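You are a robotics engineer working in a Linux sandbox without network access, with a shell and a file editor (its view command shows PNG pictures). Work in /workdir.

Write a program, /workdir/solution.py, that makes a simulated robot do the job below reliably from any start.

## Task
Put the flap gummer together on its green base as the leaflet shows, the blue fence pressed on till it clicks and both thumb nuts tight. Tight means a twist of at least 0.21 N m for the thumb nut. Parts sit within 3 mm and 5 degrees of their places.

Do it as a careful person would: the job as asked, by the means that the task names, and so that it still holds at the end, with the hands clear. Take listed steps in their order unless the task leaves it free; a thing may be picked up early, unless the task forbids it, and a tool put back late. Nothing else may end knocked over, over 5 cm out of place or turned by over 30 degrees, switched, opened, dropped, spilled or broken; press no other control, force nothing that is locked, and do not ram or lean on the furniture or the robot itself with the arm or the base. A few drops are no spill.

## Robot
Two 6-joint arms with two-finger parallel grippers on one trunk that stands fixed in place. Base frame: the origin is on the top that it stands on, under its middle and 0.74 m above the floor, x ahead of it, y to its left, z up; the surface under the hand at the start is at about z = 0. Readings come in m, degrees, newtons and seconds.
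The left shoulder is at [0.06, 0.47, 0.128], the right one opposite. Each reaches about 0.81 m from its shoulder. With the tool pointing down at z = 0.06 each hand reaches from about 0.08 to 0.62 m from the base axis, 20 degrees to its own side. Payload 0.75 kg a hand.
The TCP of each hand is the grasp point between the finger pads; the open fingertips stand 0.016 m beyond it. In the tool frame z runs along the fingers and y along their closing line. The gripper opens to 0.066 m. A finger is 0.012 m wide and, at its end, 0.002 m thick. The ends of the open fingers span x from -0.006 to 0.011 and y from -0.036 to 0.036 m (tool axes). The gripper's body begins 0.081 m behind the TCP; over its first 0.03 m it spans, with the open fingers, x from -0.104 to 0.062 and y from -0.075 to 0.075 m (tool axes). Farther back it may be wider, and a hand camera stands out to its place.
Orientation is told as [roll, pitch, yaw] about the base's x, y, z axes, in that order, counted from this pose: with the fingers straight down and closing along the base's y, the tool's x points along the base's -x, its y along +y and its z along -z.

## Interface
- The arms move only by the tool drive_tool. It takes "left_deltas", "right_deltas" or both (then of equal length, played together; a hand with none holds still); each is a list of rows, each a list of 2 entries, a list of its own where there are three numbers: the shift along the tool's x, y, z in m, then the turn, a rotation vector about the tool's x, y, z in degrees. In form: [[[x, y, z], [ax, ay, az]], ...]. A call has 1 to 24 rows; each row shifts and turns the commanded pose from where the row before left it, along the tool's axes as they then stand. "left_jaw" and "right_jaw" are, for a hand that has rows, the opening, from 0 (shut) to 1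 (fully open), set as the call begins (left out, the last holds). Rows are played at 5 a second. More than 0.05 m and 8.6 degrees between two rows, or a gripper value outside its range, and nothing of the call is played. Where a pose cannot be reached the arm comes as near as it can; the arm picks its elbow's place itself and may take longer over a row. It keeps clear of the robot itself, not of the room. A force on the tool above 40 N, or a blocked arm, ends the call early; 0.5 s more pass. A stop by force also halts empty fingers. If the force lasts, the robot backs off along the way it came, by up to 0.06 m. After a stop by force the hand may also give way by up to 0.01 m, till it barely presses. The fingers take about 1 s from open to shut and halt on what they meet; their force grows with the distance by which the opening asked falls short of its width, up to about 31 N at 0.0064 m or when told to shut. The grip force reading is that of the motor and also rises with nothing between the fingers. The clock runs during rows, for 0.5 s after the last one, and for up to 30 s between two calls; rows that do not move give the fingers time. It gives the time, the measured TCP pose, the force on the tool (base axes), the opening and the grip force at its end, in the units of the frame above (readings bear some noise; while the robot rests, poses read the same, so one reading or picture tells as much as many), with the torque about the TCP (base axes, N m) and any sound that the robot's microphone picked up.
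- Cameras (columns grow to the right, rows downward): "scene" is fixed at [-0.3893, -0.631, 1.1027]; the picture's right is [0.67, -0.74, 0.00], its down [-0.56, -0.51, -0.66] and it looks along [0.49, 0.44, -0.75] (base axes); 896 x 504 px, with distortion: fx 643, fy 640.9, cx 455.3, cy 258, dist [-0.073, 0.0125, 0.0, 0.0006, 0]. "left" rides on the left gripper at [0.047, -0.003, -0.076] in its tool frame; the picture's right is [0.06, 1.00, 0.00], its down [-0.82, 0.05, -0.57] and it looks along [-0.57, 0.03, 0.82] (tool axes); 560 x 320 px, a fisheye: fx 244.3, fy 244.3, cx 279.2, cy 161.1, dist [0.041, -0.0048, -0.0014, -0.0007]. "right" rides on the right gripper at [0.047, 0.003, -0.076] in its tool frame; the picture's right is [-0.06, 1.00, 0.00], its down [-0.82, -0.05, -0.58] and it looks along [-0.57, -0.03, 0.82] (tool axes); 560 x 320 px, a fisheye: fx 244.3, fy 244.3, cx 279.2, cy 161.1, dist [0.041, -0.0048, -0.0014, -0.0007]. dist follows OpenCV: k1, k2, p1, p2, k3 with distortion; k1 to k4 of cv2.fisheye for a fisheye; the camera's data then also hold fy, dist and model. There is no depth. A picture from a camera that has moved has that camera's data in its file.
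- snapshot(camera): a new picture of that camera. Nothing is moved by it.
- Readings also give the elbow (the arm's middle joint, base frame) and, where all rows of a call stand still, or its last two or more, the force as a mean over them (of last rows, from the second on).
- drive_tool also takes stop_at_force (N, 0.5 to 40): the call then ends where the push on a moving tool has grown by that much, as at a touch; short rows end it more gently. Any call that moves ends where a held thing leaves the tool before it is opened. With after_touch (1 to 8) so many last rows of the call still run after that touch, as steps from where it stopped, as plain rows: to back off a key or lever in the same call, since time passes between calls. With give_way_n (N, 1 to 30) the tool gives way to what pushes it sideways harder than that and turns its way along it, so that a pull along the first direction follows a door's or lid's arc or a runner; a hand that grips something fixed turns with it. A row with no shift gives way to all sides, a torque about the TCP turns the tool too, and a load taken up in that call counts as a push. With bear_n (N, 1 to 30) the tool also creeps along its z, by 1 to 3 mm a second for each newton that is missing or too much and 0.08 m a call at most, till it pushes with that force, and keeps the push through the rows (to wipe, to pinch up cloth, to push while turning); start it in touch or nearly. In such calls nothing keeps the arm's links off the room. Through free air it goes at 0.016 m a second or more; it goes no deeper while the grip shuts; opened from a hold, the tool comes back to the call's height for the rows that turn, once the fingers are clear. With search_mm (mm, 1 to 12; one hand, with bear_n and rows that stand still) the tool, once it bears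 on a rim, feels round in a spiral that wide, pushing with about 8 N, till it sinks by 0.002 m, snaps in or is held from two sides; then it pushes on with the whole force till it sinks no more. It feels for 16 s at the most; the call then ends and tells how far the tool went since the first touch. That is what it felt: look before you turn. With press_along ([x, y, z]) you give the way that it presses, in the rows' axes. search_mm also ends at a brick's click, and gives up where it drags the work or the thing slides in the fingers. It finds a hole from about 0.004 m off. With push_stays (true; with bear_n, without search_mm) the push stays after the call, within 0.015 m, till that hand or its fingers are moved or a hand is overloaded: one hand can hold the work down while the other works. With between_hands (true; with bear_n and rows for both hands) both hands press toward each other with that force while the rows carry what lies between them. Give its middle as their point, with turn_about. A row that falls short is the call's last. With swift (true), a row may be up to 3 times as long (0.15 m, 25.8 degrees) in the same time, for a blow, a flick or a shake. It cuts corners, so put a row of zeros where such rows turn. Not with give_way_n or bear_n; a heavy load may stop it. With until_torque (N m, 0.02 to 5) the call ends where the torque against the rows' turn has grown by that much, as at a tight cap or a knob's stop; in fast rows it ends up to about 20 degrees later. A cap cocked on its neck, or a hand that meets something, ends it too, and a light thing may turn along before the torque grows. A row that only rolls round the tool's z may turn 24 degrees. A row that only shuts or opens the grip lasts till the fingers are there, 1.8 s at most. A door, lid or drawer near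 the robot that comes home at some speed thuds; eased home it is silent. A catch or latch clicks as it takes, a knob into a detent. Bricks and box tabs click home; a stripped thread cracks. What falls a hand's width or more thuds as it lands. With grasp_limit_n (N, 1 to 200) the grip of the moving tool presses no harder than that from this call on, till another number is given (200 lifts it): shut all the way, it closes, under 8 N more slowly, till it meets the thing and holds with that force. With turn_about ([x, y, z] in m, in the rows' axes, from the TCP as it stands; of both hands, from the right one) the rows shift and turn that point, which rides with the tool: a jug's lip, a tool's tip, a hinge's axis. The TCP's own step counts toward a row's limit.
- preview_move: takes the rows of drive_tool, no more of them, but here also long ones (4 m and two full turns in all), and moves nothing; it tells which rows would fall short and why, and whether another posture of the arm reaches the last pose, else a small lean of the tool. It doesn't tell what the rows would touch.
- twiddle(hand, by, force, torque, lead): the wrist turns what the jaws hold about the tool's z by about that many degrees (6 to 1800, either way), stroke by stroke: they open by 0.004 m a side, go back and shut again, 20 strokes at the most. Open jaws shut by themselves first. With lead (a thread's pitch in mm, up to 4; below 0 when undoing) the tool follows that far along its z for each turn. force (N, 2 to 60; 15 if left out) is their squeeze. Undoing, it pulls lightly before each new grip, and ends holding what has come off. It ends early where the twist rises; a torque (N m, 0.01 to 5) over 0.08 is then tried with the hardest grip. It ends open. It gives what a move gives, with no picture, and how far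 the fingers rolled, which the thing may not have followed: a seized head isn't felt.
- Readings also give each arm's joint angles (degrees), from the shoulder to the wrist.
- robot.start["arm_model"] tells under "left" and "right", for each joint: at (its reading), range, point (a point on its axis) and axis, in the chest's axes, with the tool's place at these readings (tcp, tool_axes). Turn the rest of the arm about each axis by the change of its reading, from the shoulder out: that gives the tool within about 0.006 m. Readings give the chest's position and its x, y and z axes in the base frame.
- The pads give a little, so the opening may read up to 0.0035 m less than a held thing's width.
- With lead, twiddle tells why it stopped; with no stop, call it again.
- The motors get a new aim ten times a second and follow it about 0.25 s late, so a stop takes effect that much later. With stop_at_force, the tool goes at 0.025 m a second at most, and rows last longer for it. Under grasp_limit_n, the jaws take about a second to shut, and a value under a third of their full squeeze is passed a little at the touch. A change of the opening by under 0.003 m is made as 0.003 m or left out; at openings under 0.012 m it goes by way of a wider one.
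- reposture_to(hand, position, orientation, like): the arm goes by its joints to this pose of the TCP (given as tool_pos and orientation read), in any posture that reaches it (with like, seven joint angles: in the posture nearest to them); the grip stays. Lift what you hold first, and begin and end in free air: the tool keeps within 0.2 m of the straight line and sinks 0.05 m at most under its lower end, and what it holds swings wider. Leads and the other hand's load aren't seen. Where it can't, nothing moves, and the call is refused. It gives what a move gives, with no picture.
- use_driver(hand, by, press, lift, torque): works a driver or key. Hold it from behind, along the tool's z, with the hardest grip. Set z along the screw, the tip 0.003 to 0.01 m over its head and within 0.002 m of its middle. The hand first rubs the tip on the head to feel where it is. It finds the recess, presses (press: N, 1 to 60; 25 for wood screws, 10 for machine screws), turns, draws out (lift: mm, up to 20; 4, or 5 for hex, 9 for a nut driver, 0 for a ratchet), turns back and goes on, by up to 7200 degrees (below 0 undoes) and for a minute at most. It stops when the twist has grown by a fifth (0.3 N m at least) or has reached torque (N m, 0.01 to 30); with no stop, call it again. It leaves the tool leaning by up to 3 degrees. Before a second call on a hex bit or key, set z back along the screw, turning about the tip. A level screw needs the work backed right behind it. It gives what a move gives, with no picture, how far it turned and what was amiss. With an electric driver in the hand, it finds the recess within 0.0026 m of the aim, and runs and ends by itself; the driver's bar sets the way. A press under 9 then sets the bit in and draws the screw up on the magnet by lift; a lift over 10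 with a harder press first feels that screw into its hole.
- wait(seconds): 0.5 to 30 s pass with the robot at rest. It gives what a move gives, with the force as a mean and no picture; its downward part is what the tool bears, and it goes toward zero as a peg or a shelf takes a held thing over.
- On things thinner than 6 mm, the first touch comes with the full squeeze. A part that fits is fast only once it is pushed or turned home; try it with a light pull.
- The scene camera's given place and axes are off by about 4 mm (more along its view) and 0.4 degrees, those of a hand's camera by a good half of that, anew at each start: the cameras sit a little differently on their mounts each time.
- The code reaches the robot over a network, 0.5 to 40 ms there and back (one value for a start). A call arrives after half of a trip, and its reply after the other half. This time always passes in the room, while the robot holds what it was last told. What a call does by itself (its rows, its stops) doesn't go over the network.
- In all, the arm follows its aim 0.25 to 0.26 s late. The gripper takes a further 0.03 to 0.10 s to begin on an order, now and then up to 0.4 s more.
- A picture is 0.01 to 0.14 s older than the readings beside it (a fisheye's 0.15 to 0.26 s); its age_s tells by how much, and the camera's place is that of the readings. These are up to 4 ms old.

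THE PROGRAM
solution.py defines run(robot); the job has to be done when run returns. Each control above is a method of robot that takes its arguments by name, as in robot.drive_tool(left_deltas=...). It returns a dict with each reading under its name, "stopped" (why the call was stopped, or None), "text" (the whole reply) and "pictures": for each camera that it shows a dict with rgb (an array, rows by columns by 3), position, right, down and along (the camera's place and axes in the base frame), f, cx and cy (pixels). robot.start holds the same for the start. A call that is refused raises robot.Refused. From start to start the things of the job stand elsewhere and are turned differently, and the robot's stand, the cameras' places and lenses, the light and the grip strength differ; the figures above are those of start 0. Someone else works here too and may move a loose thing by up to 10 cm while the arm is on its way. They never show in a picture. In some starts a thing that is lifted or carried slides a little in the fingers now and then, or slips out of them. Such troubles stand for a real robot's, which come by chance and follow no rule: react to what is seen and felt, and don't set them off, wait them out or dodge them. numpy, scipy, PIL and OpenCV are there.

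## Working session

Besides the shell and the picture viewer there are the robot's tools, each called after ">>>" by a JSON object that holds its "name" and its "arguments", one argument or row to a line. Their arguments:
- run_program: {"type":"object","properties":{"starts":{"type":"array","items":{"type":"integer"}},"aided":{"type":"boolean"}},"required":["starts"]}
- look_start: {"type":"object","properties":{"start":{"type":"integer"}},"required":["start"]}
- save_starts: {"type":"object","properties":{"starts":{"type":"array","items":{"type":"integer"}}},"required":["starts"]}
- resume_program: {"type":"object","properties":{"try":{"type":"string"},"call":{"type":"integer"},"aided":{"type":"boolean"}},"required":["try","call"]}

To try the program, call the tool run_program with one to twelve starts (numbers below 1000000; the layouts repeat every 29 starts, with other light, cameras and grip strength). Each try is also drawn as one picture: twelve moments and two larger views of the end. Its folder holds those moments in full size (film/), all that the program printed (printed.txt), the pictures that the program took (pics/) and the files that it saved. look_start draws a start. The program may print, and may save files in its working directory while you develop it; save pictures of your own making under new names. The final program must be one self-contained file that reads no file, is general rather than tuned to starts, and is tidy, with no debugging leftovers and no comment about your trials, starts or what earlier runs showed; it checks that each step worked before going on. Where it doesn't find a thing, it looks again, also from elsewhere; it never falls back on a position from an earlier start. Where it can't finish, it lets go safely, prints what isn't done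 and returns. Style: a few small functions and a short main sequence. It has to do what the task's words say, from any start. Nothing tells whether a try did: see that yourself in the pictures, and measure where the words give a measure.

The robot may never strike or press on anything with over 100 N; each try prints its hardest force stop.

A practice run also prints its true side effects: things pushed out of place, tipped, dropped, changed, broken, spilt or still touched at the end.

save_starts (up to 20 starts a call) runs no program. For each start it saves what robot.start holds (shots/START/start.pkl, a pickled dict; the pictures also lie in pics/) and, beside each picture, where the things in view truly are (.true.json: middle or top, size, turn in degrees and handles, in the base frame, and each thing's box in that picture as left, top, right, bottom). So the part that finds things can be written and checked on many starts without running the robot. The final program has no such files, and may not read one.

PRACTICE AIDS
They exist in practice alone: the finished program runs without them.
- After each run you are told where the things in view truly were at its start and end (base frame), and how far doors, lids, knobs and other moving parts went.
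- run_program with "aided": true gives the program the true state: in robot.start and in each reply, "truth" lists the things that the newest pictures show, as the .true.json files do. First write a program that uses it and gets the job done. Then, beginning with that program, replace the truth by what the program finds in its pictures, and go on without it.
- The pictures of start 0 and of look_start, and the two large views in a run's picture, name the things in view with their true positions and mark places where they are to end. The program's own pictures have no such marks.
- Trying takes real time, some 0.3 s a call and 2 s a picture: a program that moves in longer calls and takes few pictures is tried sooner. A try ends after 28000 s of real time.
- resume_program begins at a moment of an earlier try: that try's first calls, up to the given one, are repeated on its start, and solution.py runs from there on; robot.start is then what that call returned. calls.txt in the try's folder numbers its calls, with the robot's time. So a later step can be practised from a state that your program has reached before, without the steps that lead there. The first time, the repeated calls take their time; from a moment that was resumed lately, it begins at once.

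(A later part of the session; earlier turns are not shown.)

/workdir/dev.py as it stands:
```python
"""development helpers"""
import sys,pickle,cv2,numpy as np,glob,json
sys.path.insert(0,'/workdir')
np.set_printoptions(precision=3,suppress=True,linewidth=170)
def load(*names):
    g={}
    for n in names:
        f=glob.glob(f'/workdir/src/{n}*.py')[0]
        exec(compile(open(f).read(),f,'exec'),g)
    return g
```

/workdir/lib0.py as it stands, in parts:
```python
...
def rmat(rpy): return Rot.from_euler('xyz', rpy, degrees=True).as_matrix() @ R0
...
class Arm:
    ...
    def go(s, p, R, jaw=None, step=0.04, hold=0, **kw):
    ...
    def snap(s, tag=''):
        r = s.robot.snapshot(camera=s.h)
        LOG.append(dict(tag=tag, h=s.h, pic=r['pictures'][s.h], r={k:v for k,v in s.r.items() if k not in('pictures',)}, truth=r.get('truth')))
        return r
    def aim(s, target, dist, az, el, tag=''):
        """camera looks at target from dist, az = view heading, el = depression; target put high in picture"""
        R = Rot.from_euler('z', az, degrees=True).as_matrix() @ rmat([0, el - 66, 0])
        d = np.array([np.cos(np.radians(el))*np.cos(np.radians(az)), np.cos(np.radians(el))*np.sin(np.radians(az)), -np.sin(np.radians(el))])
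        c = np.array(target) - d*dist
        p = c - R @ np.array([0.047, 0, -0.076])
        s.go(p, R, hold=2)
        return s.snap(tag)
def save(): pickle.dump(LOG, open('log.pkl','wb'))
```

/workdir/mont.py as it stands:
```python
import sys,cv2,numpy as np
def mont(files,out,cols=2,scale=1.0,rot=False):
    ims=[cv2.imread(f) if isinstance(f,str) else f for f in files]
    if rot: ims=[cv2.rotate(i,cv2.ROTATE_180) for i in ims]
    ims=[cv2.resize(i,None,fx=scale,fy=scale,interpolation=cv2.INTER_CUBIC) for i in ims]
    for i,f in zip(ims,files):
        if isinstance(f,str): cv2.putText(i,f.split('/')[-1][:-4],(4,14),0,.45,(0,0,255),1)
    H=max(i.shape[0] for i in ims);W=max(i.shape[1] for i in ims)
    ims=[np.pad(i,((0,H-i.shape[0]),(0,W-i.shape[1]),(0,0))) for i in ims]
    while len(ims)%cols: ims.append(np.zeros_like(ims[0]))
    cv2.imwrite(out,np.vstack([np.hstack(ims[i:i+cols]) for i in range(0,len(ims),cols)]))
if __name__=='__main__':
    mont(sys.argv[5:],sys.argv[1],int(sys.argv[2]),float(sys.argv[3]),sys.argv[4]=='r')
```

View /workdir/v/a.png

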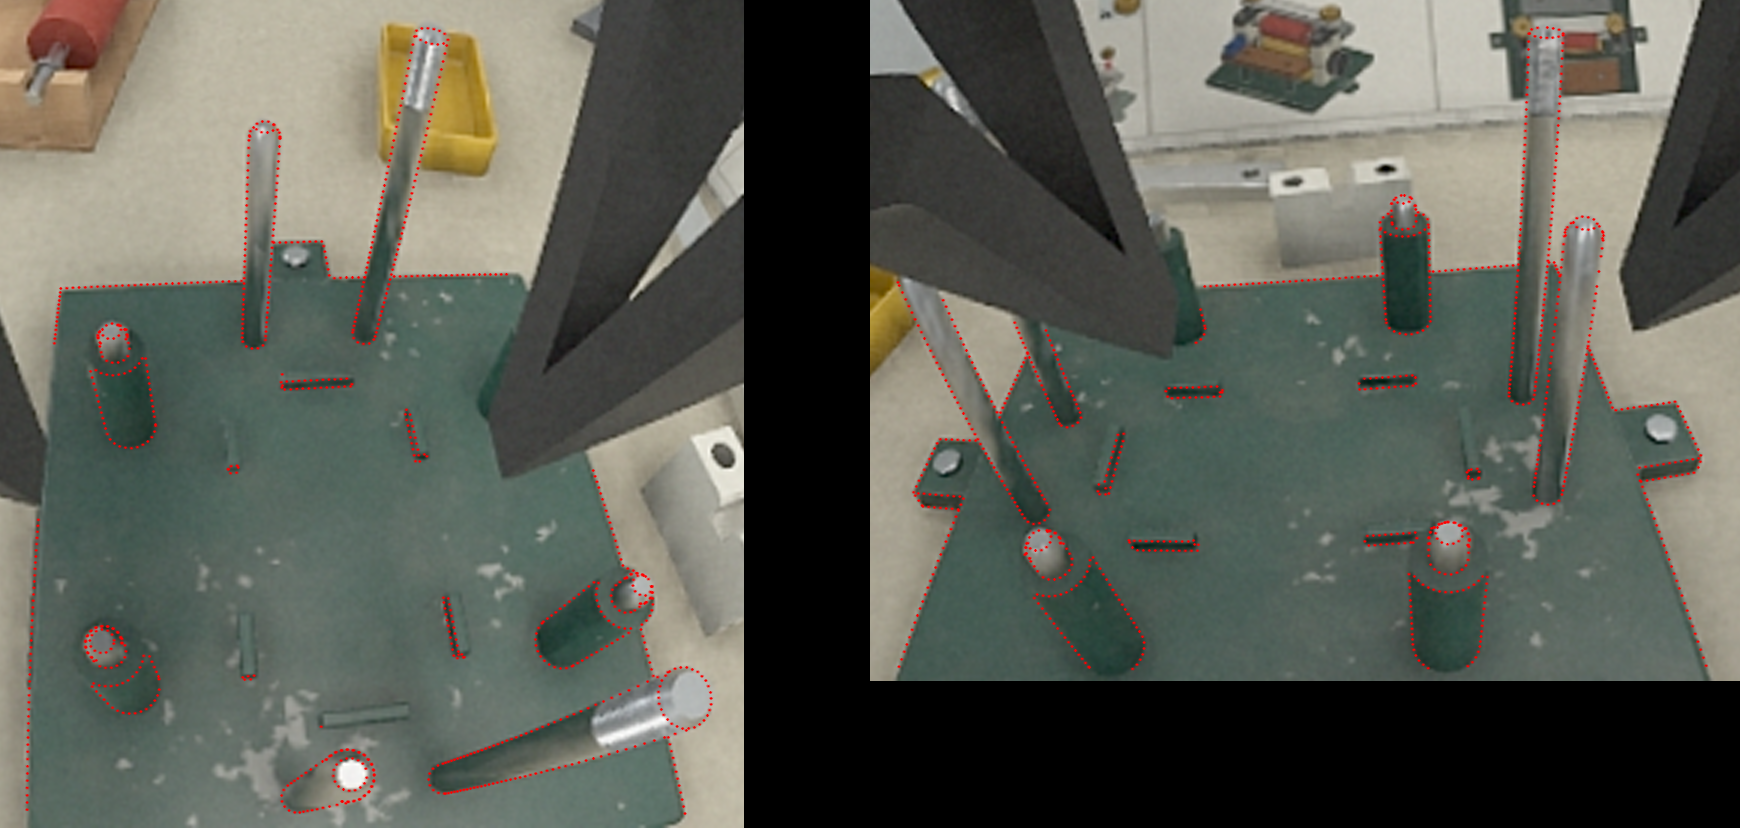

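```bash
cd /workdir; cat > t.py <<'EOF'
from dev import *
for s in range(29):
    d=pickle.load(open(f'shots/{s}/start.pkl','rb')); o=[]
    for c in ['left','right','scene']:
        p=d['pictures'][c]; g=p['rgb'].astype(np.float32); y=g.mean(2)
        m=np.percentile(g[40:120,150:400].reshape(-1,3),70,axis=0)
        gr=np.hypot(cv2.Sobel(y,5,1,0),cv2.Sobel(y,5,0,1))/8; gb=cv2.GaussianBlur(y,(0,0),1.5); g2=np.hypot(cv2.Sobel(gb,5,1,0),cv2.Sobel(gb,5,0,1))/8
        k=g2>np.percentile(g2,98); nz=np.median(abs(cv2.Laplacian(y,5)))
        o.append(f"{m.astype(int)} sh{np.percentile(gr[k],80)/np.percentile(g2[k],80):.2f} n{nz:4.1f} f{p['f']:.0f}")
    print(s,' | '.join(o), d['pictures']['scene']['position'], d['left_tool_pos'], d['right_tool_pos'],d['left_width'])
EOF
python3 t.py
```

```text
0 [93 88 75] sh1.67 n 2.7 f244 | [164 157 136] sh2.17 n 4.0 f244 | [153 156 152] sh2.34 n 2.7 f643 [-0.389 -0.631  1.103] [0.3409, 0.0929, 0.2654] [0.3103, -0.1678, 0.2666] 0.0659
1 [172 161 143] sh1.92 n 3.3 f244 | [236 230 214] sh2.14 n 5.0 f244 | [183 176 172] sh2.04 n 3.3 f635 [-0.028 -0.641  0.969] [0.2937, 0.1987, 0.2675] [0.3957, -0.4683, 0.2616] 0.0661
2 [147 145 130] sh1.59 n 3.0 f244 | [181 178 161] sh1.82 n 3.0 f244 | [163 169 171] sh2.22 n 4.0 f643 [-0.147 -0.606  0.841] [0.3355, 0.4674, 0.3201] [0.3004, -0.4703, 0.3241] 0.066
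3 [206 189 159] sh1.57 n 3.7 f244 | [203 192 164] sh1.87 n 2.3 f244 | [147 153 150] sh2.14 n 5.3 f526 [ 0.002 -0.46   1.03 ] [0.3079, 0.2842, 0.3284] [0.3005, -0.4702, 0.3243] 0.066
4 [121 102  87] sh1.55 n 4.0 f244 | [169 165 151] sh1.98 n 3.0 f244 | [154 166 176] sh2.27 n 5.0 f643 [-0.47  -0.824  1.448] [0.3077, 0.1743, 0.2669] [0.2559, -0.1338, 0.2972] 0.066
5 [163 156 138] sh1.82 n 2.7 f244 | [183 173 144] sh2.06 n 3.3 f244 | [173 178 182] sh2.00 n 2.3 f643 [-0.082 -0.916  0.882] [0.2984, 0.1908, 0.3135] [0.2703, -0.1009, 0.3051] 0.0659
6 [147 137 114] sh1.68 n 4.0 f244 | [156 152 132] sh1.86 n 2.3 f244 | [142 143 139] sh1.99 n 2.3 f643 [-0.465 -0.914  1.347] [0.3001, 0.1884, 0.2669] [0.2788, -0.0712, 0.266] 0.0659
7 [131 112  87] sh1.78 n 2.3 f244 | [162 152 129] sh1.72 n 2.0 f244 | [153 160 157] sh2.25 n 3.3 f643 [-0.185 -0.659  1.252] [0.2712, 0.1007, 0.3023] [0.3252, -0.138, 0.2666] 0.0659
8 [151 144 124] sh1.86 n 2.0 f244 | [174 167 150] sh1.79 n 4.7 f244 | [159 164 163] sh2.11 n 3.7 f585 [-0.117 -0.519  0.865] [0.2896, 0.203, 0.2668] [0.3262, -0.1335, 0.2661] 0.0659
9 [141 119  92] sh1.60 n 4.0 f244 | [174 164 142] sh2.06 n 4.0 f244 | [161 177 181] sh2.21 n 5.3 f639 [-0.272 -0.592  0.759] [0.2941, 0.1975, 0.2678] [0.3361, -0.1057, 0.2662] 0.066
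10 [145 135 116] sh2.00 n 2.3 f244 | [150 140 122] sh1.93 n 3.3 f244 | [167 173 176] sh2.26 n 5.7 f643 [-0.196 -0.568  0.879] [0.3, 0.2922, 0.346] [0.3003, -0.4687, 0.3239] 0.066
11 [160 152 129] sh1.60 n 2.0 f244 | [172 159 136] sh1.81 n 5.3 f244 | [178 194 198] sh2.25 n 2.7 f643 [-0.285 -0.947  1.389] [0.3077, 0.1741, 0.2669] [0.3356, -0.1067, 0.2656] 0.066
12 [229 227 205] sh1.49 n 2.7 f244 | [226 224 194] sh1.93 n 5.3 f244 | [188 195 197] sh2.20 n 3.0 f643 [-0.165 -0.103  1.456] [0.32, 0.1513, 0.2663] [0.281, -0.0606, 0.2652] 0.0659
13 [207 192 168] sh1.81 n 4.3 f244 | [193 189 172] sh1.64 n 5.3 f244 | [196 204 208] sh2.01 n 3.3 f643 [-0.565 -0.772  1.358] [0.3105, 0.1705, 0.2665] [0.2834, -0.0521, 0.2654] 0.066
14 [131 125 107] sh1.89 n 4.0 f244 | [171 164 143] sh1.85 n 5.7 f244 | [171 165 153] sh1.98 n 2.3 f643 [-0.064 -0.781  1.133] [0.285, 0.0455, 0.2654] [0.295, -0.1963, 0.296] 0.0659
15 [158 143 115] sh1.64 n 2.0 f244 | [180 173 150] sh1.67 n 2.0 f244 | [137 146 147] sh2.13 n 4.7 f643 [-0.659 -0.855  1.05 ] [0.2724, 0.2275, 0.3111] [0.3388, -0.097, 0.2654] 0.0661
16 [163 155 133] sh1.72 n 5.0 f244 | [186 182 161] sh1.70 n 5.7 f244 | [174 182 182] sh2.24 n 2.7 f643 [-0.377 -0.838  1.488] [0.3115, 0.1675, 0.2668] [0.2811, -0.0633, 0.2656] 0.066
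17 [131 118 101] sh2.05 n 4.0 f244 | [145 145 131] sh1.86 n 3.3 f244 | [207 222 227] sh2.03 n 2.7 f609 [ 0.093 -0.445  0.93 ] [0.2959, 0.1946, 0.2668] [0.279, -0.0685, 0.2655] 0.0661
18 [189 177 155] sh1.84 n 4.3 f244 | [251 245 218] sh1.69 n 5.3 f244 | [190 199 207] sh1.92 n 3.3 f558 [-0.273 -0.408  0.81 ] [0.3084, 0.1731, 0.267] [0.2633, -0.1168, 0.2942] 0.066
19 [169 154 131] sh1.85 n 3.0 f244 | [253 244 206] sh1.89 n 3.3 f244 | [176 185 181] sh2.03 n 4.7 f643 [-0.053  0.215  1.458] [0.2695, 0.1044, 0.2957] [0.3019, -0.1838, 0.2673] 0.066
20 [169 164 142] sh1.73 n 5.3 f244 | [189 184 163] sh2.06 n 4.7 f244 | [138 140 135] sh2.19 n 2.7 f643 [-0.399 -0.815  0.953] [0.2847, 0.0493, 0.2659] [0.2936, -0.1972, 0.2675] 0.066
21 [169 160 138] sh1.75 n 2.7 f244 | [173 162 139] sh2.19 n 6.0 f244 | [132 143 143] sh2.19 n 2.3 f556 [-0.174 -0.56   0.92 ] [0.3567, 0.3225, 0.2673] [0.3001, -0.4697, 0.3242] 0.0659
22 [143 128 108] sh1.55 n 4.3 f244 | [198 183 156] sh2.02 n 6.0 f244 | [151 156 156] sh2.09 n 4.0 f643 [-0.408 -0.554  1.176] [0.3258, 0.2631, 0.2949] [0.3002, -0.4698, 0.3242] 0.0661
23 [151 142 122] sh1.77 n 3.0 f244 | [178 174 153] sh2.08 n 5.0 f244 | [174 192 209] sh2.25 n 3.0 f604 [-0.136 -0.595  1.255] [0.2826, 0.0563, 0.2651] [0.2968, -0.192, 0.2963] 0.0661
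24 [153 125  93] sh1.84 n 4.7 f244 | [190 179 149] sh1.53 n 3.0 f244 | [189 204 205] sh1.90 n 4.3 f643 [-0.183 -0.825  1.069] [0.2637, 0.1196, 0.3039] [0.3223, -0.1451, 0.2664] 0.066
25 [155 149 129] sh1.99 n 3.3 f244 | [194 205 192] sh1.60 n 4.0 f244 | [206 223 234] sh2.13 n 2.0 f643 [-0.127 -1.408  0.752] [0.3289, 0.1296, 0.2665] [0.2702, -0.1007, 0.2984] 0.066
26 [129 121 105] sh1.80 n 2.0 f244 | [175 167 147] sh1.96 n 4.3 f244 | [161 179 190] sh1.98 n 3.0 f539 [ 0.05  -0.737  0.767] [0.2658, 0.1148, 0.2968] [0.2778, -0.0738, 0.2657] 0.0659
27 [139 132 115] sh2.13 n 3.7 f244 | [176 160 140] sh1.72 n 2.7 f244 | [179 178 184] sh2.12 n 4.0 f643 [-0.483 -0.904  1.382] [0.3305, 0.125, 0.2659] [0.3199, -0.1502, 0.2663] 0.066
28 [151 154 143] sh1.81 n 3.7 f244 | [168 168 151] sh2.09 n 4.7 f244 | [129 142 152] sh2.37 n 2.7 f643 [-0.122 -0.193  1.505] [0.2992, 0.1895, 0.2673] [0.3328, -0.1161, 0.2659] 0.0659
```

```bash
cd /workdir; python3 mont.py v/a.png 3 0.72 n shots/{18,19,20,21,22,23,24,25,26,27,28}/pics/000_scene.png; python3 mont.py v/b.png 3 1 r shots/{12,19,25}/pics/000_{left,right}.png
```

```text
(no output)
```

View /workdir/v/a.png

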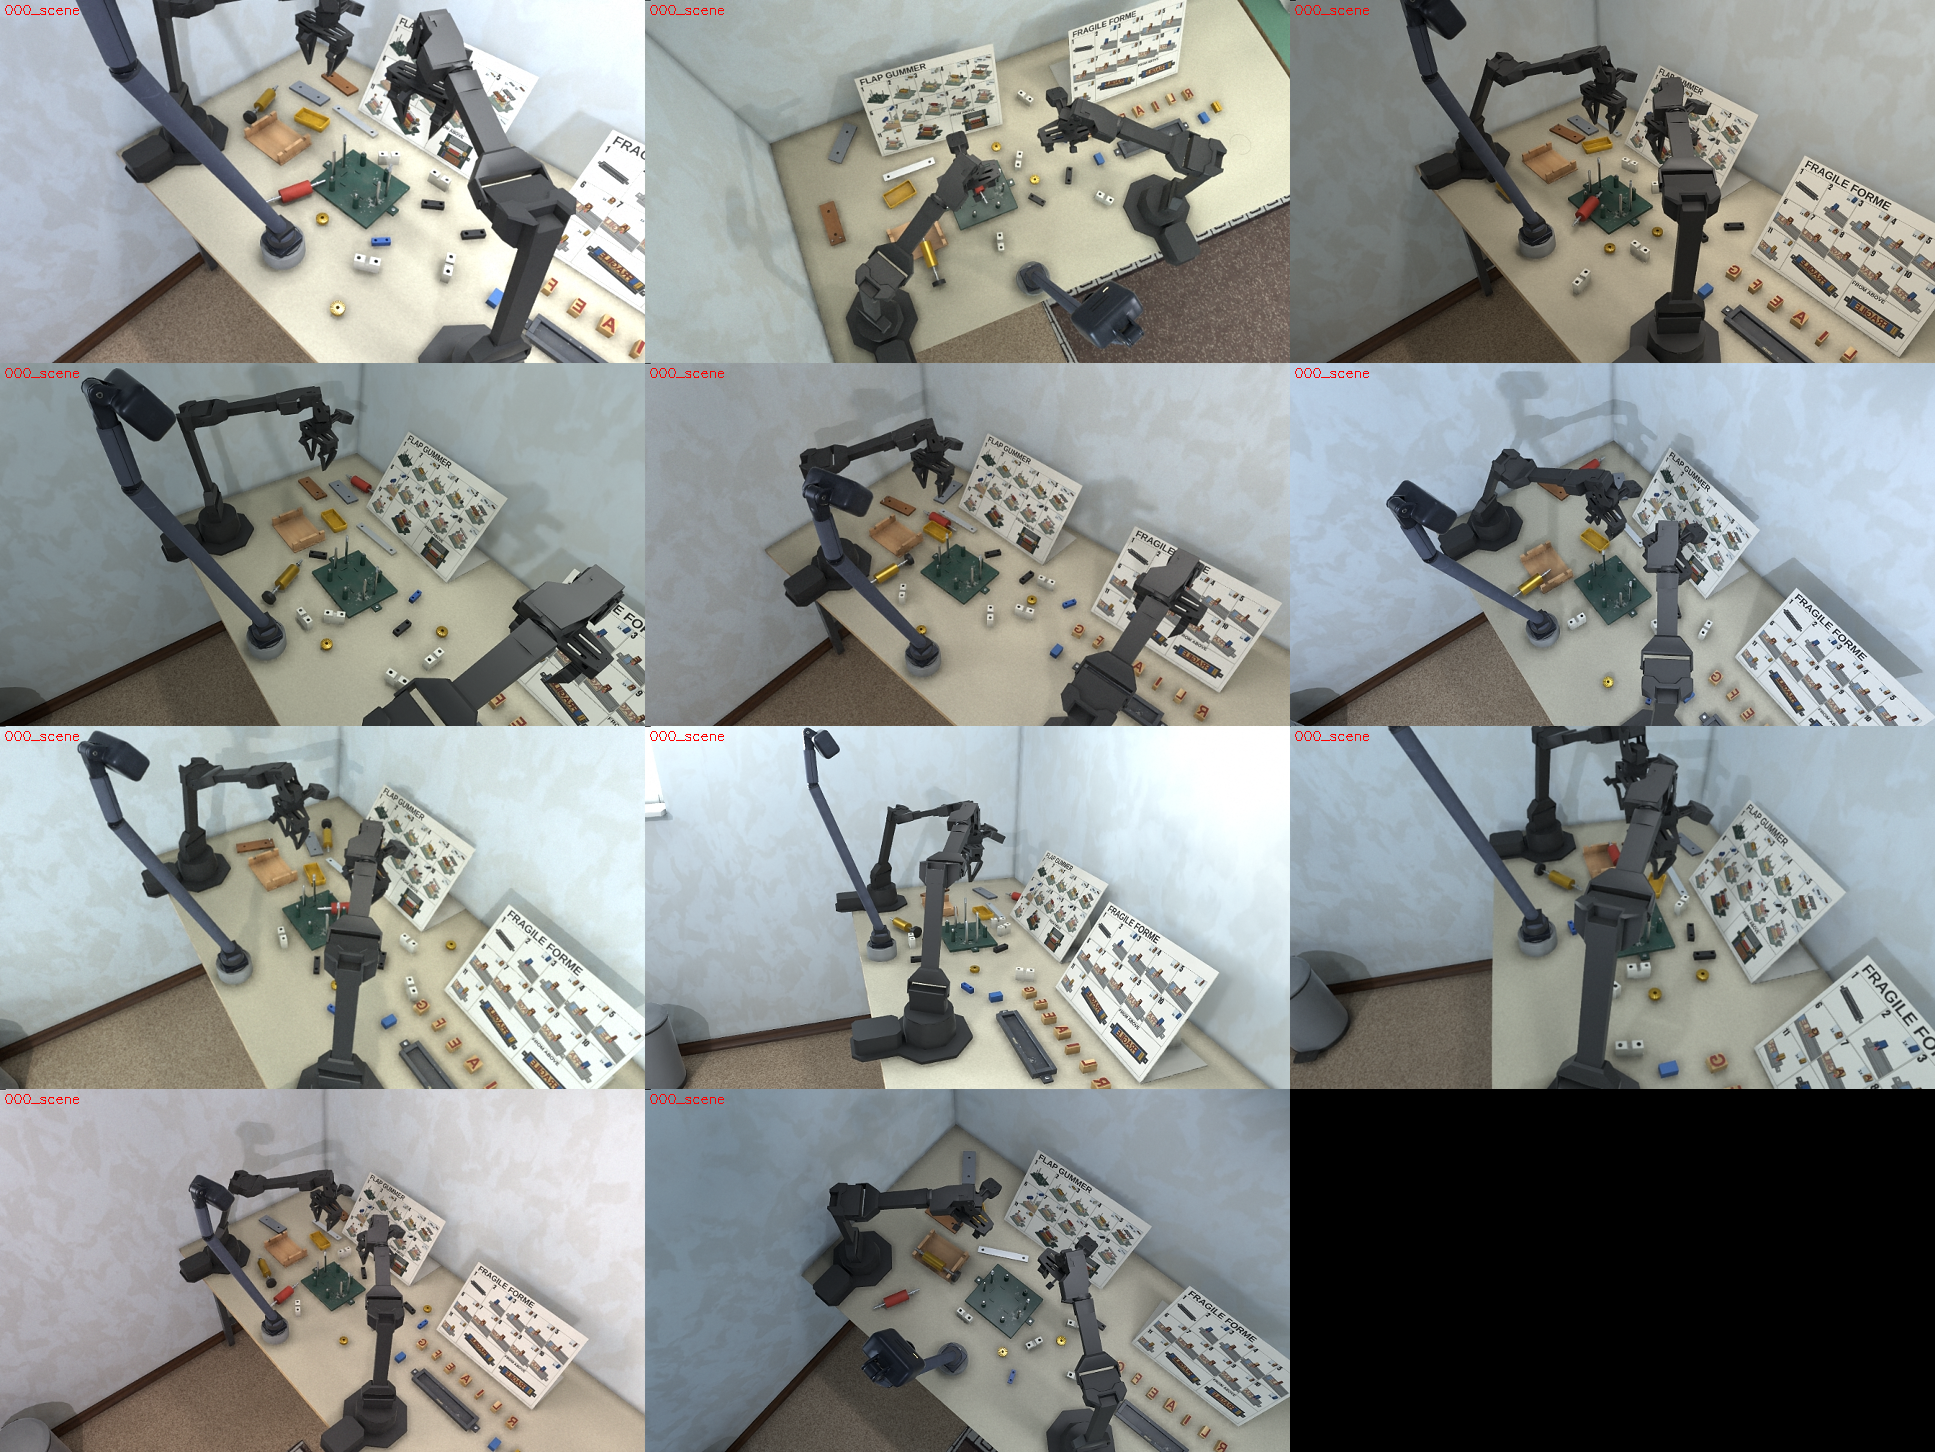

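View /workdir/v/b.png

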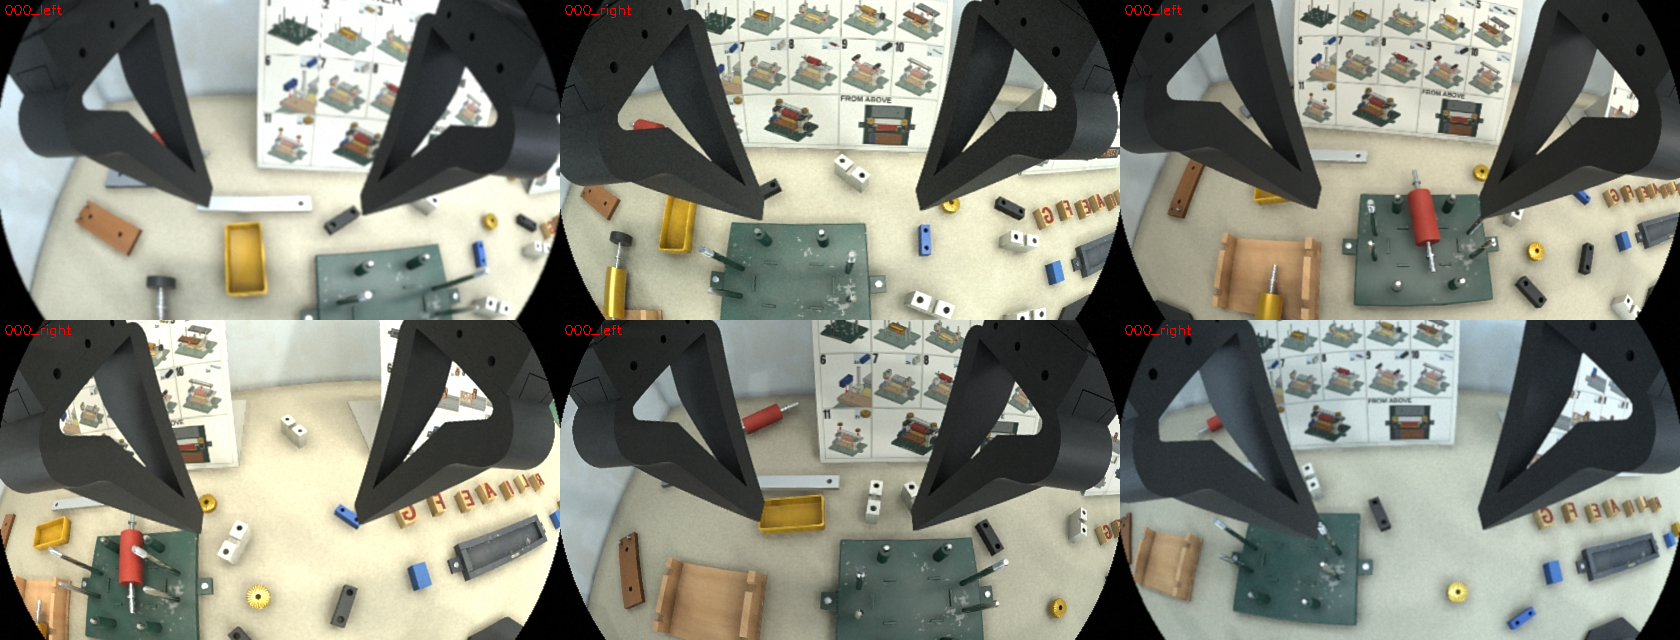

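```bash
cd /workdir; cat lib0.py > solution.py; cat >> solution.py <<'EOF'
def run(robot):
    L = Arm(robot, 'left'); A = Arm(robot, 'right')
    T={}
    r=robot.snapshot(camera='scene')
    for t in robot.start['truth']+r['truth']: T[t['name']]=t
    print(T)
    A.go([0.25,-0.3,0.25], rmat([0,0,0]))
    A.go([0.2,-0.2,0.12], rmat([0,0,0]))
    for j in [1,.75,.5,.25,0]:
        A.go(A.p,A.R,jaw=j,hold=4); A.snap('jaw')
    A.go([0.3,-0.4,0.25], rmat([0,0,0]),jaw=1)
    L.go([0.36,0.3,0.26], rmat([0,0,0]))
    for x,y,z in [(0.455,0.215,0.165),(0.45,0.15,0.11),(0.47,0.13,0.2),(0.47,0.05,0.2),(0.45,0.03,0.11)]:
        L.go([x,y,z], rmat([0,-35,0]),hold=2); L.snap('leaf')
    L.go([0.36,0.3,0.22], rmat([0,0,0]))
    for n in ['paste pan','feed board','delivery board','tie bar','gumming roller','rubber roller']:
        if n not in T: continue
        t=T[n]; c=np.array(t['centre']); az0=np.degrees(np.arctan2(c[1]-.47,c[0]-.06))
        for d in (0,90):
            az=(t['yaw']+d-az0+90)%180-90+az0
            R=rmat([0,0,az]); L.go([c[0],c[1],0.15],R)
            L.aim(c,0.17,az,70,n)
            if d==90: L.aim(c,0.17,az,45,n)
            L.go([c[0],c[1],0.15],R)
    L.go([0.3,0.3,0.22], rmat([0,0,0]))
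    B=np.array([0.30,0.05,0.03])
    for az in [0,-45,-90,-135,40]:
        for off in ([0,0,0],[-0.04,0.04,0.02]):
            R=rmat([0,0,az]); L.go(B+off+[0,0,0.14],R,hold=2); L.snap('base')
    L.go([0.3,0.1,0.17], rmat([0,0,0]),hold=2); L.snap('step')
    for ax in range(3):
        for sg in [1]*6+[-1]*10+[1]*4:
            d=np.zeros(3); d[ax]=sg*0.0015
            L.r=robot.drive_tool(left_deltas=[[list(L.R.T@d),[0,0,0]]])
            print(ax,sg,L.p,L.r['left_orientation'],L.r['left_contact_force'],L.r['left_joint angles'])
            if ax==1 or ax==0: L.snap('step')
    save()
EOF
```

```text
(no output)
```

>>> {"name": "run_program", "arguments": {
  "starts": [27],
  "aided": true
}}

```text
start 27: the program ran to its end; ended at 168 s after 209 calls; force stops 0; side effects: none; picture: runs/006_start27/film.png
truly, at the start (base frame, m): paste pan middle [0.433, 0.287, 0.011], turned -97.0 degrees; bearing block middle [0.461, 0.155, 0.018], turned 80.0 degrees; bearing block middle [0.312, -0.211, 0.018], turned 81.0 degrees; bearing block middle [0.425, -0.134, 0.018], turned 62.0 degrees; bearing block middle [0.126, 0.032, 0.018], turned 145.0 degrees; gumming roller middle [0.142, 0.283, 0.019], turned -106.0 degrees; rubber roller middle [0.123, 0.122, 0.018], turned 11.0 degrees; feed board middle [0.63, 0.398, 0.01], turned 87.0 degrees; delivery board middle [0.336, 0.515, 0.005], turned -82.0 degrees; bearing cap middle [0.463, -0.226, 0.008], turned -5.0 degrees; bearing cap middle [0.452, 0.022, 0.008], turned 146.0 degrees; tie bar middle [0.504, 0.33, 0.005], turned 94.0 degrees; paper fence middle [0.446, -0.313, 0.008], turned -89.0 degrees; thumb nut middle [0.169, -0.185, 0.008], turned -157.0 degrees; thumb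 nut middle [0.515, -0.274, 0.008], turned 93.0 degrees; roller rest middle [0.282, 0.335, 0.018], turned -90.0 degrees
truly, at the end (base frame, m): paste pan middle [0.433, 0.287, 0.011], turned -97.0 degrees; bearing block middle [0.461, 0.155, 0.018], turned 80.0 degrees; bearing block middle [0.312, -0.211, 0.018], turned 81.0 degrees; bearing block middle [0.425, -0.134, 0.018], turned 62.0 degrees; bearing block middle [0.126, 0.032, 0.018], turned 145.0 degrees; gumming roller middle [0.142, 0.283, 0.019], turned -106.0 degrees; rubber roller middle [0.123, 0.122, 0.018], turned 11.0 degrees; feed board middle [0.63, 0.398, 0.01], turned 87.0 degrees; delivery board middle [0.336, 0.515, 0.005], turned -82.0 degrees; bearing cap middle [0.452, 0.022, 0.008], turned 146.0 degrees; tie bar middle [0.504, 0.33, 0.005], turned 94.0 degrees; paper fence middle [0.446, -0.313, 0.008], turned -89.0 degrees; thumb nut middle [0.169, -0.185, 0.008], turned -157.0 degrees; thumb nut middle [0.515, -0.274, 0.008], turned 93.0 degrees; blue spacer middle [0.277, -0.365, 0.01], turned -89.0 degrees; letter g block middle [0.377, -0.375, 0.012], turned -83.0 degrees
57.1, 16.3, 0.0, 78.6, 0.3, 84.8, 57.4]
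1 1 [0.2987 0.0985 0.1738] [-0.5, 0.0, 0.4] [-0.4, 0.5, 0.2] [57.1, 16.3, 0.0, 78.6, 0.3, 84.7, 57.4]
1 1 [0.2989 0.098  0.1738] [-0.6, 0.0, 0.4] [1.4, -1.5, 1.0] [57.1, 16.3, 0.0, 78.6, 0.3, 84.7, 57.4]
1 1 [0.2989 0.098  0.1734] [-0.6, 0.0, 0.4] [2.3, -3.1, 2.0] [57.1, 16.3, 0.0, 78.7, 0.3, 84.6, 57.4]
1 1 [0.2983 0.099  0.1719] [-0.3, 0.1, 0.4] [1.7, -5.5, 0.6] [57.2, 16.3, 0.0, 79.0, 0.3, 84.5, 57.4]
2 1 [0.2982 0.0993 0.1719] [-0.3, 0.2, 0.4] [1.3, -3.7, 0.4] [57.1, 16.3, 0.0, 79.0, 0.3, 84.6, 57.4]
2 1 [0.2972 0.1007 0.172 ] [0.1, 0.4, 0.4] [0.2, 0.5, -1.9] [57.1, 16.3, 0.0, 79.0, 0.3, 85.0, 57.4]
2 1 [0.2969 0.1012 0.1721] [0.2, 0.5, 0.4] [1.0, 0.0, -2.1] [57.1, 16.3, 0.0, 79.0, 0.3, 85.2, 57.4]
2 1 [0.2967 0.1015 0.1727] [0.3, 0.6, 0.4] [-1.1, 1.3, -3.1] [57.1, 16.3, 0.0, 78.8, 0.3, 85.5, 57.4]
2 1 [0.2965 0.1019 0.1738] [0.4, 0.6, 0.4] [-1.6, 0.5, -2.3] [57.1, 16.3, 0.0, 78.7, 0.3, 85.8, 57.4]
2 1 [0.2964 0.102  0.1743] [0.4, 0.6, 0.4] [-1.2, 0.7, -1.9] [57.1, 16.2, 0.0, 78.6, 0.3, 85.9, 57.4]
2 -1 [0.297  0.1013 0.1752] [0.3, 0.5, 0.4] [-1.7, 0.7, -2.6] [57.1, 16.2, 0.0, 78.4, 0.3, 85.9, 57.4]
2 -1 [0.2973 0.1008 0.1755] [0.1, 0.4, 0.4] [-0.2, -0.8, -0.2] [57.1, 16.2, 0.0, 78.4, 0.3, 85.7, 57.4]
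2 -1 [0.2976 0.1005 0.1756] [0.0, 0.4, 0.3] [1.0, -1.0, -1.1] [57.1, 16.2, 0.0, 78.4, 0.3, 85.6, 57.3]
2 -1 [0.2983 0.0993 0.1753] [-0.3, 0.2, 0.3] [1.6, -4.2, 0.6] [57.1, 16.2, 0.0, 78.4, 0.3, 85.2, 57.3]
2 -1 [0.2986 0.0989 0.1752] [-0.4, 0.1, 0.3] [1.3, -3.3, 2.3] [57.1, 16.2, 0.0, 78.4, 0.3, 85.0, 57.3]
2 -1 [0.2985 0.099  0.1743] [-0.5, 0.1, 0.3] [1.8, -4.2, 1.3] [57.1, 16.2, 0.0, 78.7, 0.3, 84.8, 57.3]
2 -1 [0.2984 0.0992 0.1724] [-0.4, 0.1, 0.3] [2.9, -4.0, 1.6] [57.1, 16.2, 0.0, 79.0, 0.3, 84.5, 57.3]
2 -1 [0.2985 0.0994 0.1707] [-0.4, 0.1, 0.3] [3.5, -5.2, 1.7] [57.1, 16.2, 0.0, 79.3, 0.3, 84.2, 57.3]
2 -1 [0.2986 0.0995 0.1694] [-0.5, 0.1, 0.3] [2.5, -3.9, 2.1] [57.1, 16.2, 0.0, 79.6, 0.4, 83.9, 57.3]
2 -1 [0.299  0.099  0.1689] [-0.6, 0.0, 0.3] [1.6, -2.5, 1.4] [57.1, 16.2, 0.0, 79.7, 0.4, 83.6, 57.3]
2 1 [0.2989 0.0992 0.1689] [-0.6, 0.0, 0.3] [0.9, -2.2, 1.5] [57.1, 16.2, 0.0, 79.7, 0.4, 83.6, 57.3]
2 1 [0.2983 0.0999 0.1691] [-0.4, 0.1, 0.3] [0.2, -0.4, -0.2] [57.1, 16.2, 0.0, 79.7, 0.4, 83.8, 57.3]
2 1 [0.2978 0.1006 0.169 ] [-0.2, 0.2, 0.3] [-0.1, -0.6, -0.7] [57.1, 16.2, 0.0, 79.7, 0.4, 84.1, 57.3]
2 1 [0.2973 0.1011 0.1692] [0.0, 0.4, 0.3] [-1.9, 1.4, -1.9] [57.1, 16.2, 0.0, 79.7, 0.4, 84.3, 57.3]
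```

```bash
cd /workdir; grep -E '^[01] ' runs/006_start27/printed.txt | cut -c1-125; grep -c blocked runs/006_start27/printed.txt; cat > t.py <<'EOF'
from dev import *
from mont import mont
LOG=pickle.load(open('runs/006_start27/log.pkl','rb'))
print([(i,l['tag']) for i,l in enumerate(LOG) if l['tag']!='step'])
g=lambda l:(255*(l['pic']['rgb'][...,::-1]/200.).clip(0,1)**.8).astype(np.uint8)
mont([g(l)[:,120:440] for l in LOG if l['tag']=='leaf'],'v/a.png',3,2,True)
mont([g(l)[:300,90:470] for l in LOG[10:28]],'v/b.png',5,1,True)
EOF
python3 t.py
```

```text
0 1 [0.2976 0.1005 0.1774] [-0.9, -0.3, 0.3] [-1.2, 1.2, 0.7] [57.1, 15.5, 0.0, 79.1, 0.3, 84.6, 57.4]
0 1 [0.2992 0.1008 0.176 ] [-0.7, -0.2, 0.3] [-2.3, 3.1, -0.3] [56.9, 15.6, 0.0, 79.1, 0.3, 84.6, 57.2]
0 1 [0.3002 0.1023 0.1746] [-0.4, 0.0, 0.3] [-3.3, 3.7, -1.9] [56.7, 15.8, 0.0, 79.1, 0.3, 84.7, 57.0]
0 1 [0.3013 0.1021 0.1743] [-0.4, 0.0, 0.3] [-3.1, 4.5, -1.0] [56.6, 16.0, 0.0, 79.0, 0.3, 84.7, 56.9]
0 1 [0.3025 0.1018 0.1747] [-0.4, 0.0, 0.3] [-4.8, 4.5, -2.4] [56.5, 16.2, 0.0, 78.6, 0.3, 84.9, 56.7]
0 1 [0.3055 0.1019 0.1753] [-0.4, 0.0, 0.3] [-3.7, 4.9, -1.9] [56.2, 16.5, 0.0, 78.1, 0.3, 85.2, 56.4]
0 -1 [0.3056 0.1016 0.1754] [-0.4, 0.0, 0.3] [-0.7, 1.1, -1.1] [56.2, 16.5, 0.0, 78.0, 0.3, 85.2, 56.4]
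0 -1 [0.306  0.1009 0.1754] [-0.7, -0.1, 0.3] [1.3, -1.9, 2.5] [56.2, 16.5, 0.0, 78.0, 0.3, 84.9, 56.4]
0 -1 [0.3052 0.1016 0.1732] [-0.5, 0.0, 0.3] [3.3, -4.1, 1.6] [56.2, 16.5, 0.0, 78.4, 0.3, 84.7, 56.5]
0 -1 [0.3035 0.1011 0.1725] [-0.4, 0.1, 0.4] [3.2, -3.8, 0.9] [56.5, 16.5, 0.0, 78.6, 0.3, 84.7, 56.8]
0 -1 [0.3027 0.1009 0.172 ] [-0.4, 0.1, 0.4] [3.5, -3.1, 1.5] [56.5, 16.5, 0.0, 78.6, 0.3, 84.6, 56.9]
0 -1 [0.3014 0.1008 0.1702] [-0.2, 0.2, 0.4] [4.4, -5.0, 1.3] [56.7, 16.5, 0.0, 79.0, 0.3, 84.5, 57.0]
0 -1 [0.3    0.1009 0.1692] [-0.1, 0.3, 0.4] [3.6, -4.0, 1.8] [56.8, 16.5, 0.0, 79.2, 0.3, 84.4, 57.1]
0 -1 [0.2984 0.1001 0.1688] [0.0, 0.3, 0.4] [4.3, -6.2, 2.2] [57.1, 16.5, 0.0, 79.3, 0.3, 84.4, 57.4]
0 -1 [0.2968 0.1004 0.1687] [0.0, 0.3, 0.4] [4.5, -5.8, 1.9] [57.2, 16.2, 0.0, 79.8, 0.3, 84.2, 57.5]
0 -1 [0.2958 0.1002 0.1694] [-0.1, 0.3, 0.4] [4.1, -5.7, 1.8] [57.4, 16.1, 0.0, 79.8, 0.3, 84.2, 57.7]
0 1 [0.2953 0.1002 0.1692] [0.0, 0.3, 0.4] [4.7, -5.3, 1.6] [57.4, 16.1, 0.0, 79.9, 0.3, 84.2, 57.7]
0 1 [0.2953 0.1003 0.1692] [0.0, 0.3, 0.4] [1.2, -1.4, -0.5] [57.4, 16.0, 0.0, 79.9, 0.3, 84.2, 57.7]
0 1 [0.2953 0.1004 0.1693] [0.0, 0.3, 0.4] [-0.4, 0.8, -1.5] [57.4, 16.0, 0.0, 79.9, 0.3, 84.2, 57.7]
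0 1 [0.2954 0.1008 0.1694] [0.0, 0.3, 0.3] [-2.6, 2.3, -1.9] [57.3, 16.0, 0.0, 79.9, 0.3, 84.3, 57.5]
1 1 [0.2967 0.1014 0.17  ] [0.0, 0.3, 0.3] [-0.1, 0.0, -0.8] [57.2, 16.0, 0.0, 79.8, 0.3, 84.3, 57.4]
1 1 [0.2971 0.1017 0.1702] [0.0, 0.3, 0.3] [2.5, -4.4, -0.3] [57.1, 16.0, 0.0, 79.8, 0.3, 84.4, 57.3]
1 1 [0.2977 0.103  0.1686] [0.0, 0.3, 0.3] [4.1, -5.8, 1.1] [56.9, 15.9, 0.0, 80.1, 0.3, 84.1, 57.2]
1 1 [0.2982 0.1044 0.1692] [0.0, 0.3, 0.3] [2.4, -6.6, 0.6] [56.8, 15.7, 0.0, 80.3, 0.3, 84.1, 57.0]
1 1 [0.2977 0.1054 0.169 ] [0.0, 0.4, 0.3] [3.3, -6.0, 1.3] [56.8, 15.6, 0.0, 80.6, 0.3, 84.0, 57.0]
1 1 [0.2976 0.1071 0.169 ] [0.0, 0.3, 0.3] [3.5, -5.5, 0.8] [56.6, 15.2, 0.0, 81.1, 0.3, 83.8, 56.9]
1 -1 [0.2975 0.1073 0.169 ] [0.0, 0.4, 0.3] [2.1, -1.7, -0.6] [56.6, 15.2, 0.0, 81.2, 0.3, 83.9, 56.9]
1 -1 [0.2973 0.1076 0.1692] [0.1, 0.4, 0.3] [0.1, 1.0, -2.8] [56.6, 15.2, 0.0, 81.2, 0.3, 84.0, 56.9]
1 -1 [0.2973 0.1077 0.1694] [0.1, 0.4, 0.3] [-1.9, 3.5, -2.7] [56.6, 15.2, 0.0, 81.1, 0.3, 84.1, 56.9]
1 -1 [0.298  0.1065 0.1709] [-0.1, 0.3, 0.3] [-1.9, 4.2, -2.2] [56.6, 15.2, 0.0, 80.8, 0.3, 84.1, 56.9]
1 -1 [0.2977 0.1063 0.1717] [-0.2, 0.3, 0.4] [-2.3, 3.7, -1.1] [56.7, 15.2, 0.0, 80.6, 0.3, 84.2, 57.0]
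1 -1 [0.2987 0.1047 0.1734] [-0.4, 0.1, 0.4] [-3.3, 5.4, -1.8] [56.7, 15.3, 0.0, 80.1, 0.3, 84.3, 57.0]
1 -1 [0.299  0.1025 0.1739] [-0.5, 0.1, 0.4] [-3.1, 5.4, -2.5] [56.8, 15.7, 0.0, 79.5, 0.3, 84.5, 57.1]
1 -1 [0.2991 0.102  0.1744] [-0.5, 0.1, 0.4] [-3.0, 5.0, -1.9] [56.8, 15.8, 0.0, 79.3, 0.3, 84.6, 57.2]
1 -1 [0.2991 0.1001 0.174 ] [-0.4, 0.1, 0.4] [-2.3, 4.8, -2.2] [57.0, 16.1, 0.0, 78.9, 0.3, 84.7, 57.3]
1 -1 [0.2985 0.0989 0.1739] [-0.4, 0.1, 0.4] [-3.3, 5.4, -1.5] [57.1, 16.3, 0.0, 78.6, 0.3, 84.8, 57.4]
1 1 [0.2987 0.0985 0.1738] [-0.5, 0.0, 0.4] [-0.4, 0.5, 0.2] [57.1, 16.3, 0.0, 78.6, 0.3, 84.7, 57.4]
1 1 [0.2989 0.098  0.1738] [-0.6, 0.0, 0.4] [1.4, -1.5, 1.0] [57.1, 16.3, 0.0, 78.6, 0.3, 84.7, 57.4]
1 1 [0.2989 0.098  0.1734] [-0.6, 0.0, 0.4] [2.3, -3.1, 2.0] [57.1, 16.3, 0.0, 78.7, 0.3, 84.6, 57.4]
1 1 [0.2983 0.099  0.1719] [-0.3, 0.1, 0.4] [1.7, -5.5, 0.6] [57.2, 16.3, 0.0, 79.0, 0.3, 84.5, 57.4]
0
[(0, 'jaw'), (1, 'jaw'), (2, 'jaw'), (3, 'jaw'), (4, 'jaw'), (5, 'leaf'), (6, 'leaf'), (7, 'leaf'), (8, 'leaf'), (9, 'leaf'), (10, 'paste pan'), (11, 'paste pan'), (12, 'paste pan'), (13, 'feed board'), (14, 'feed board'), (15, 'feed board'), (16, 'delivery board'), (17, 'delivery board'), (18, 'delivery board'), (19, 'tie bar'), (20, 'tie bar'), (21, 'tie bar'), (22, 'gumming roller'), (23, 'gumming roller'), (24, 'gumming roller'), (25, 'rubber roller'), (26, 'rubber roller'), (27, 'rubber roller'), (28, 'base'), (29, 'base'), (30, 'base'), (31, 'base'), (32, 'base'), (33, 'base'), (34, 'base'), (35, 'base'), (36, 'base'), (37, 'base')]
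```

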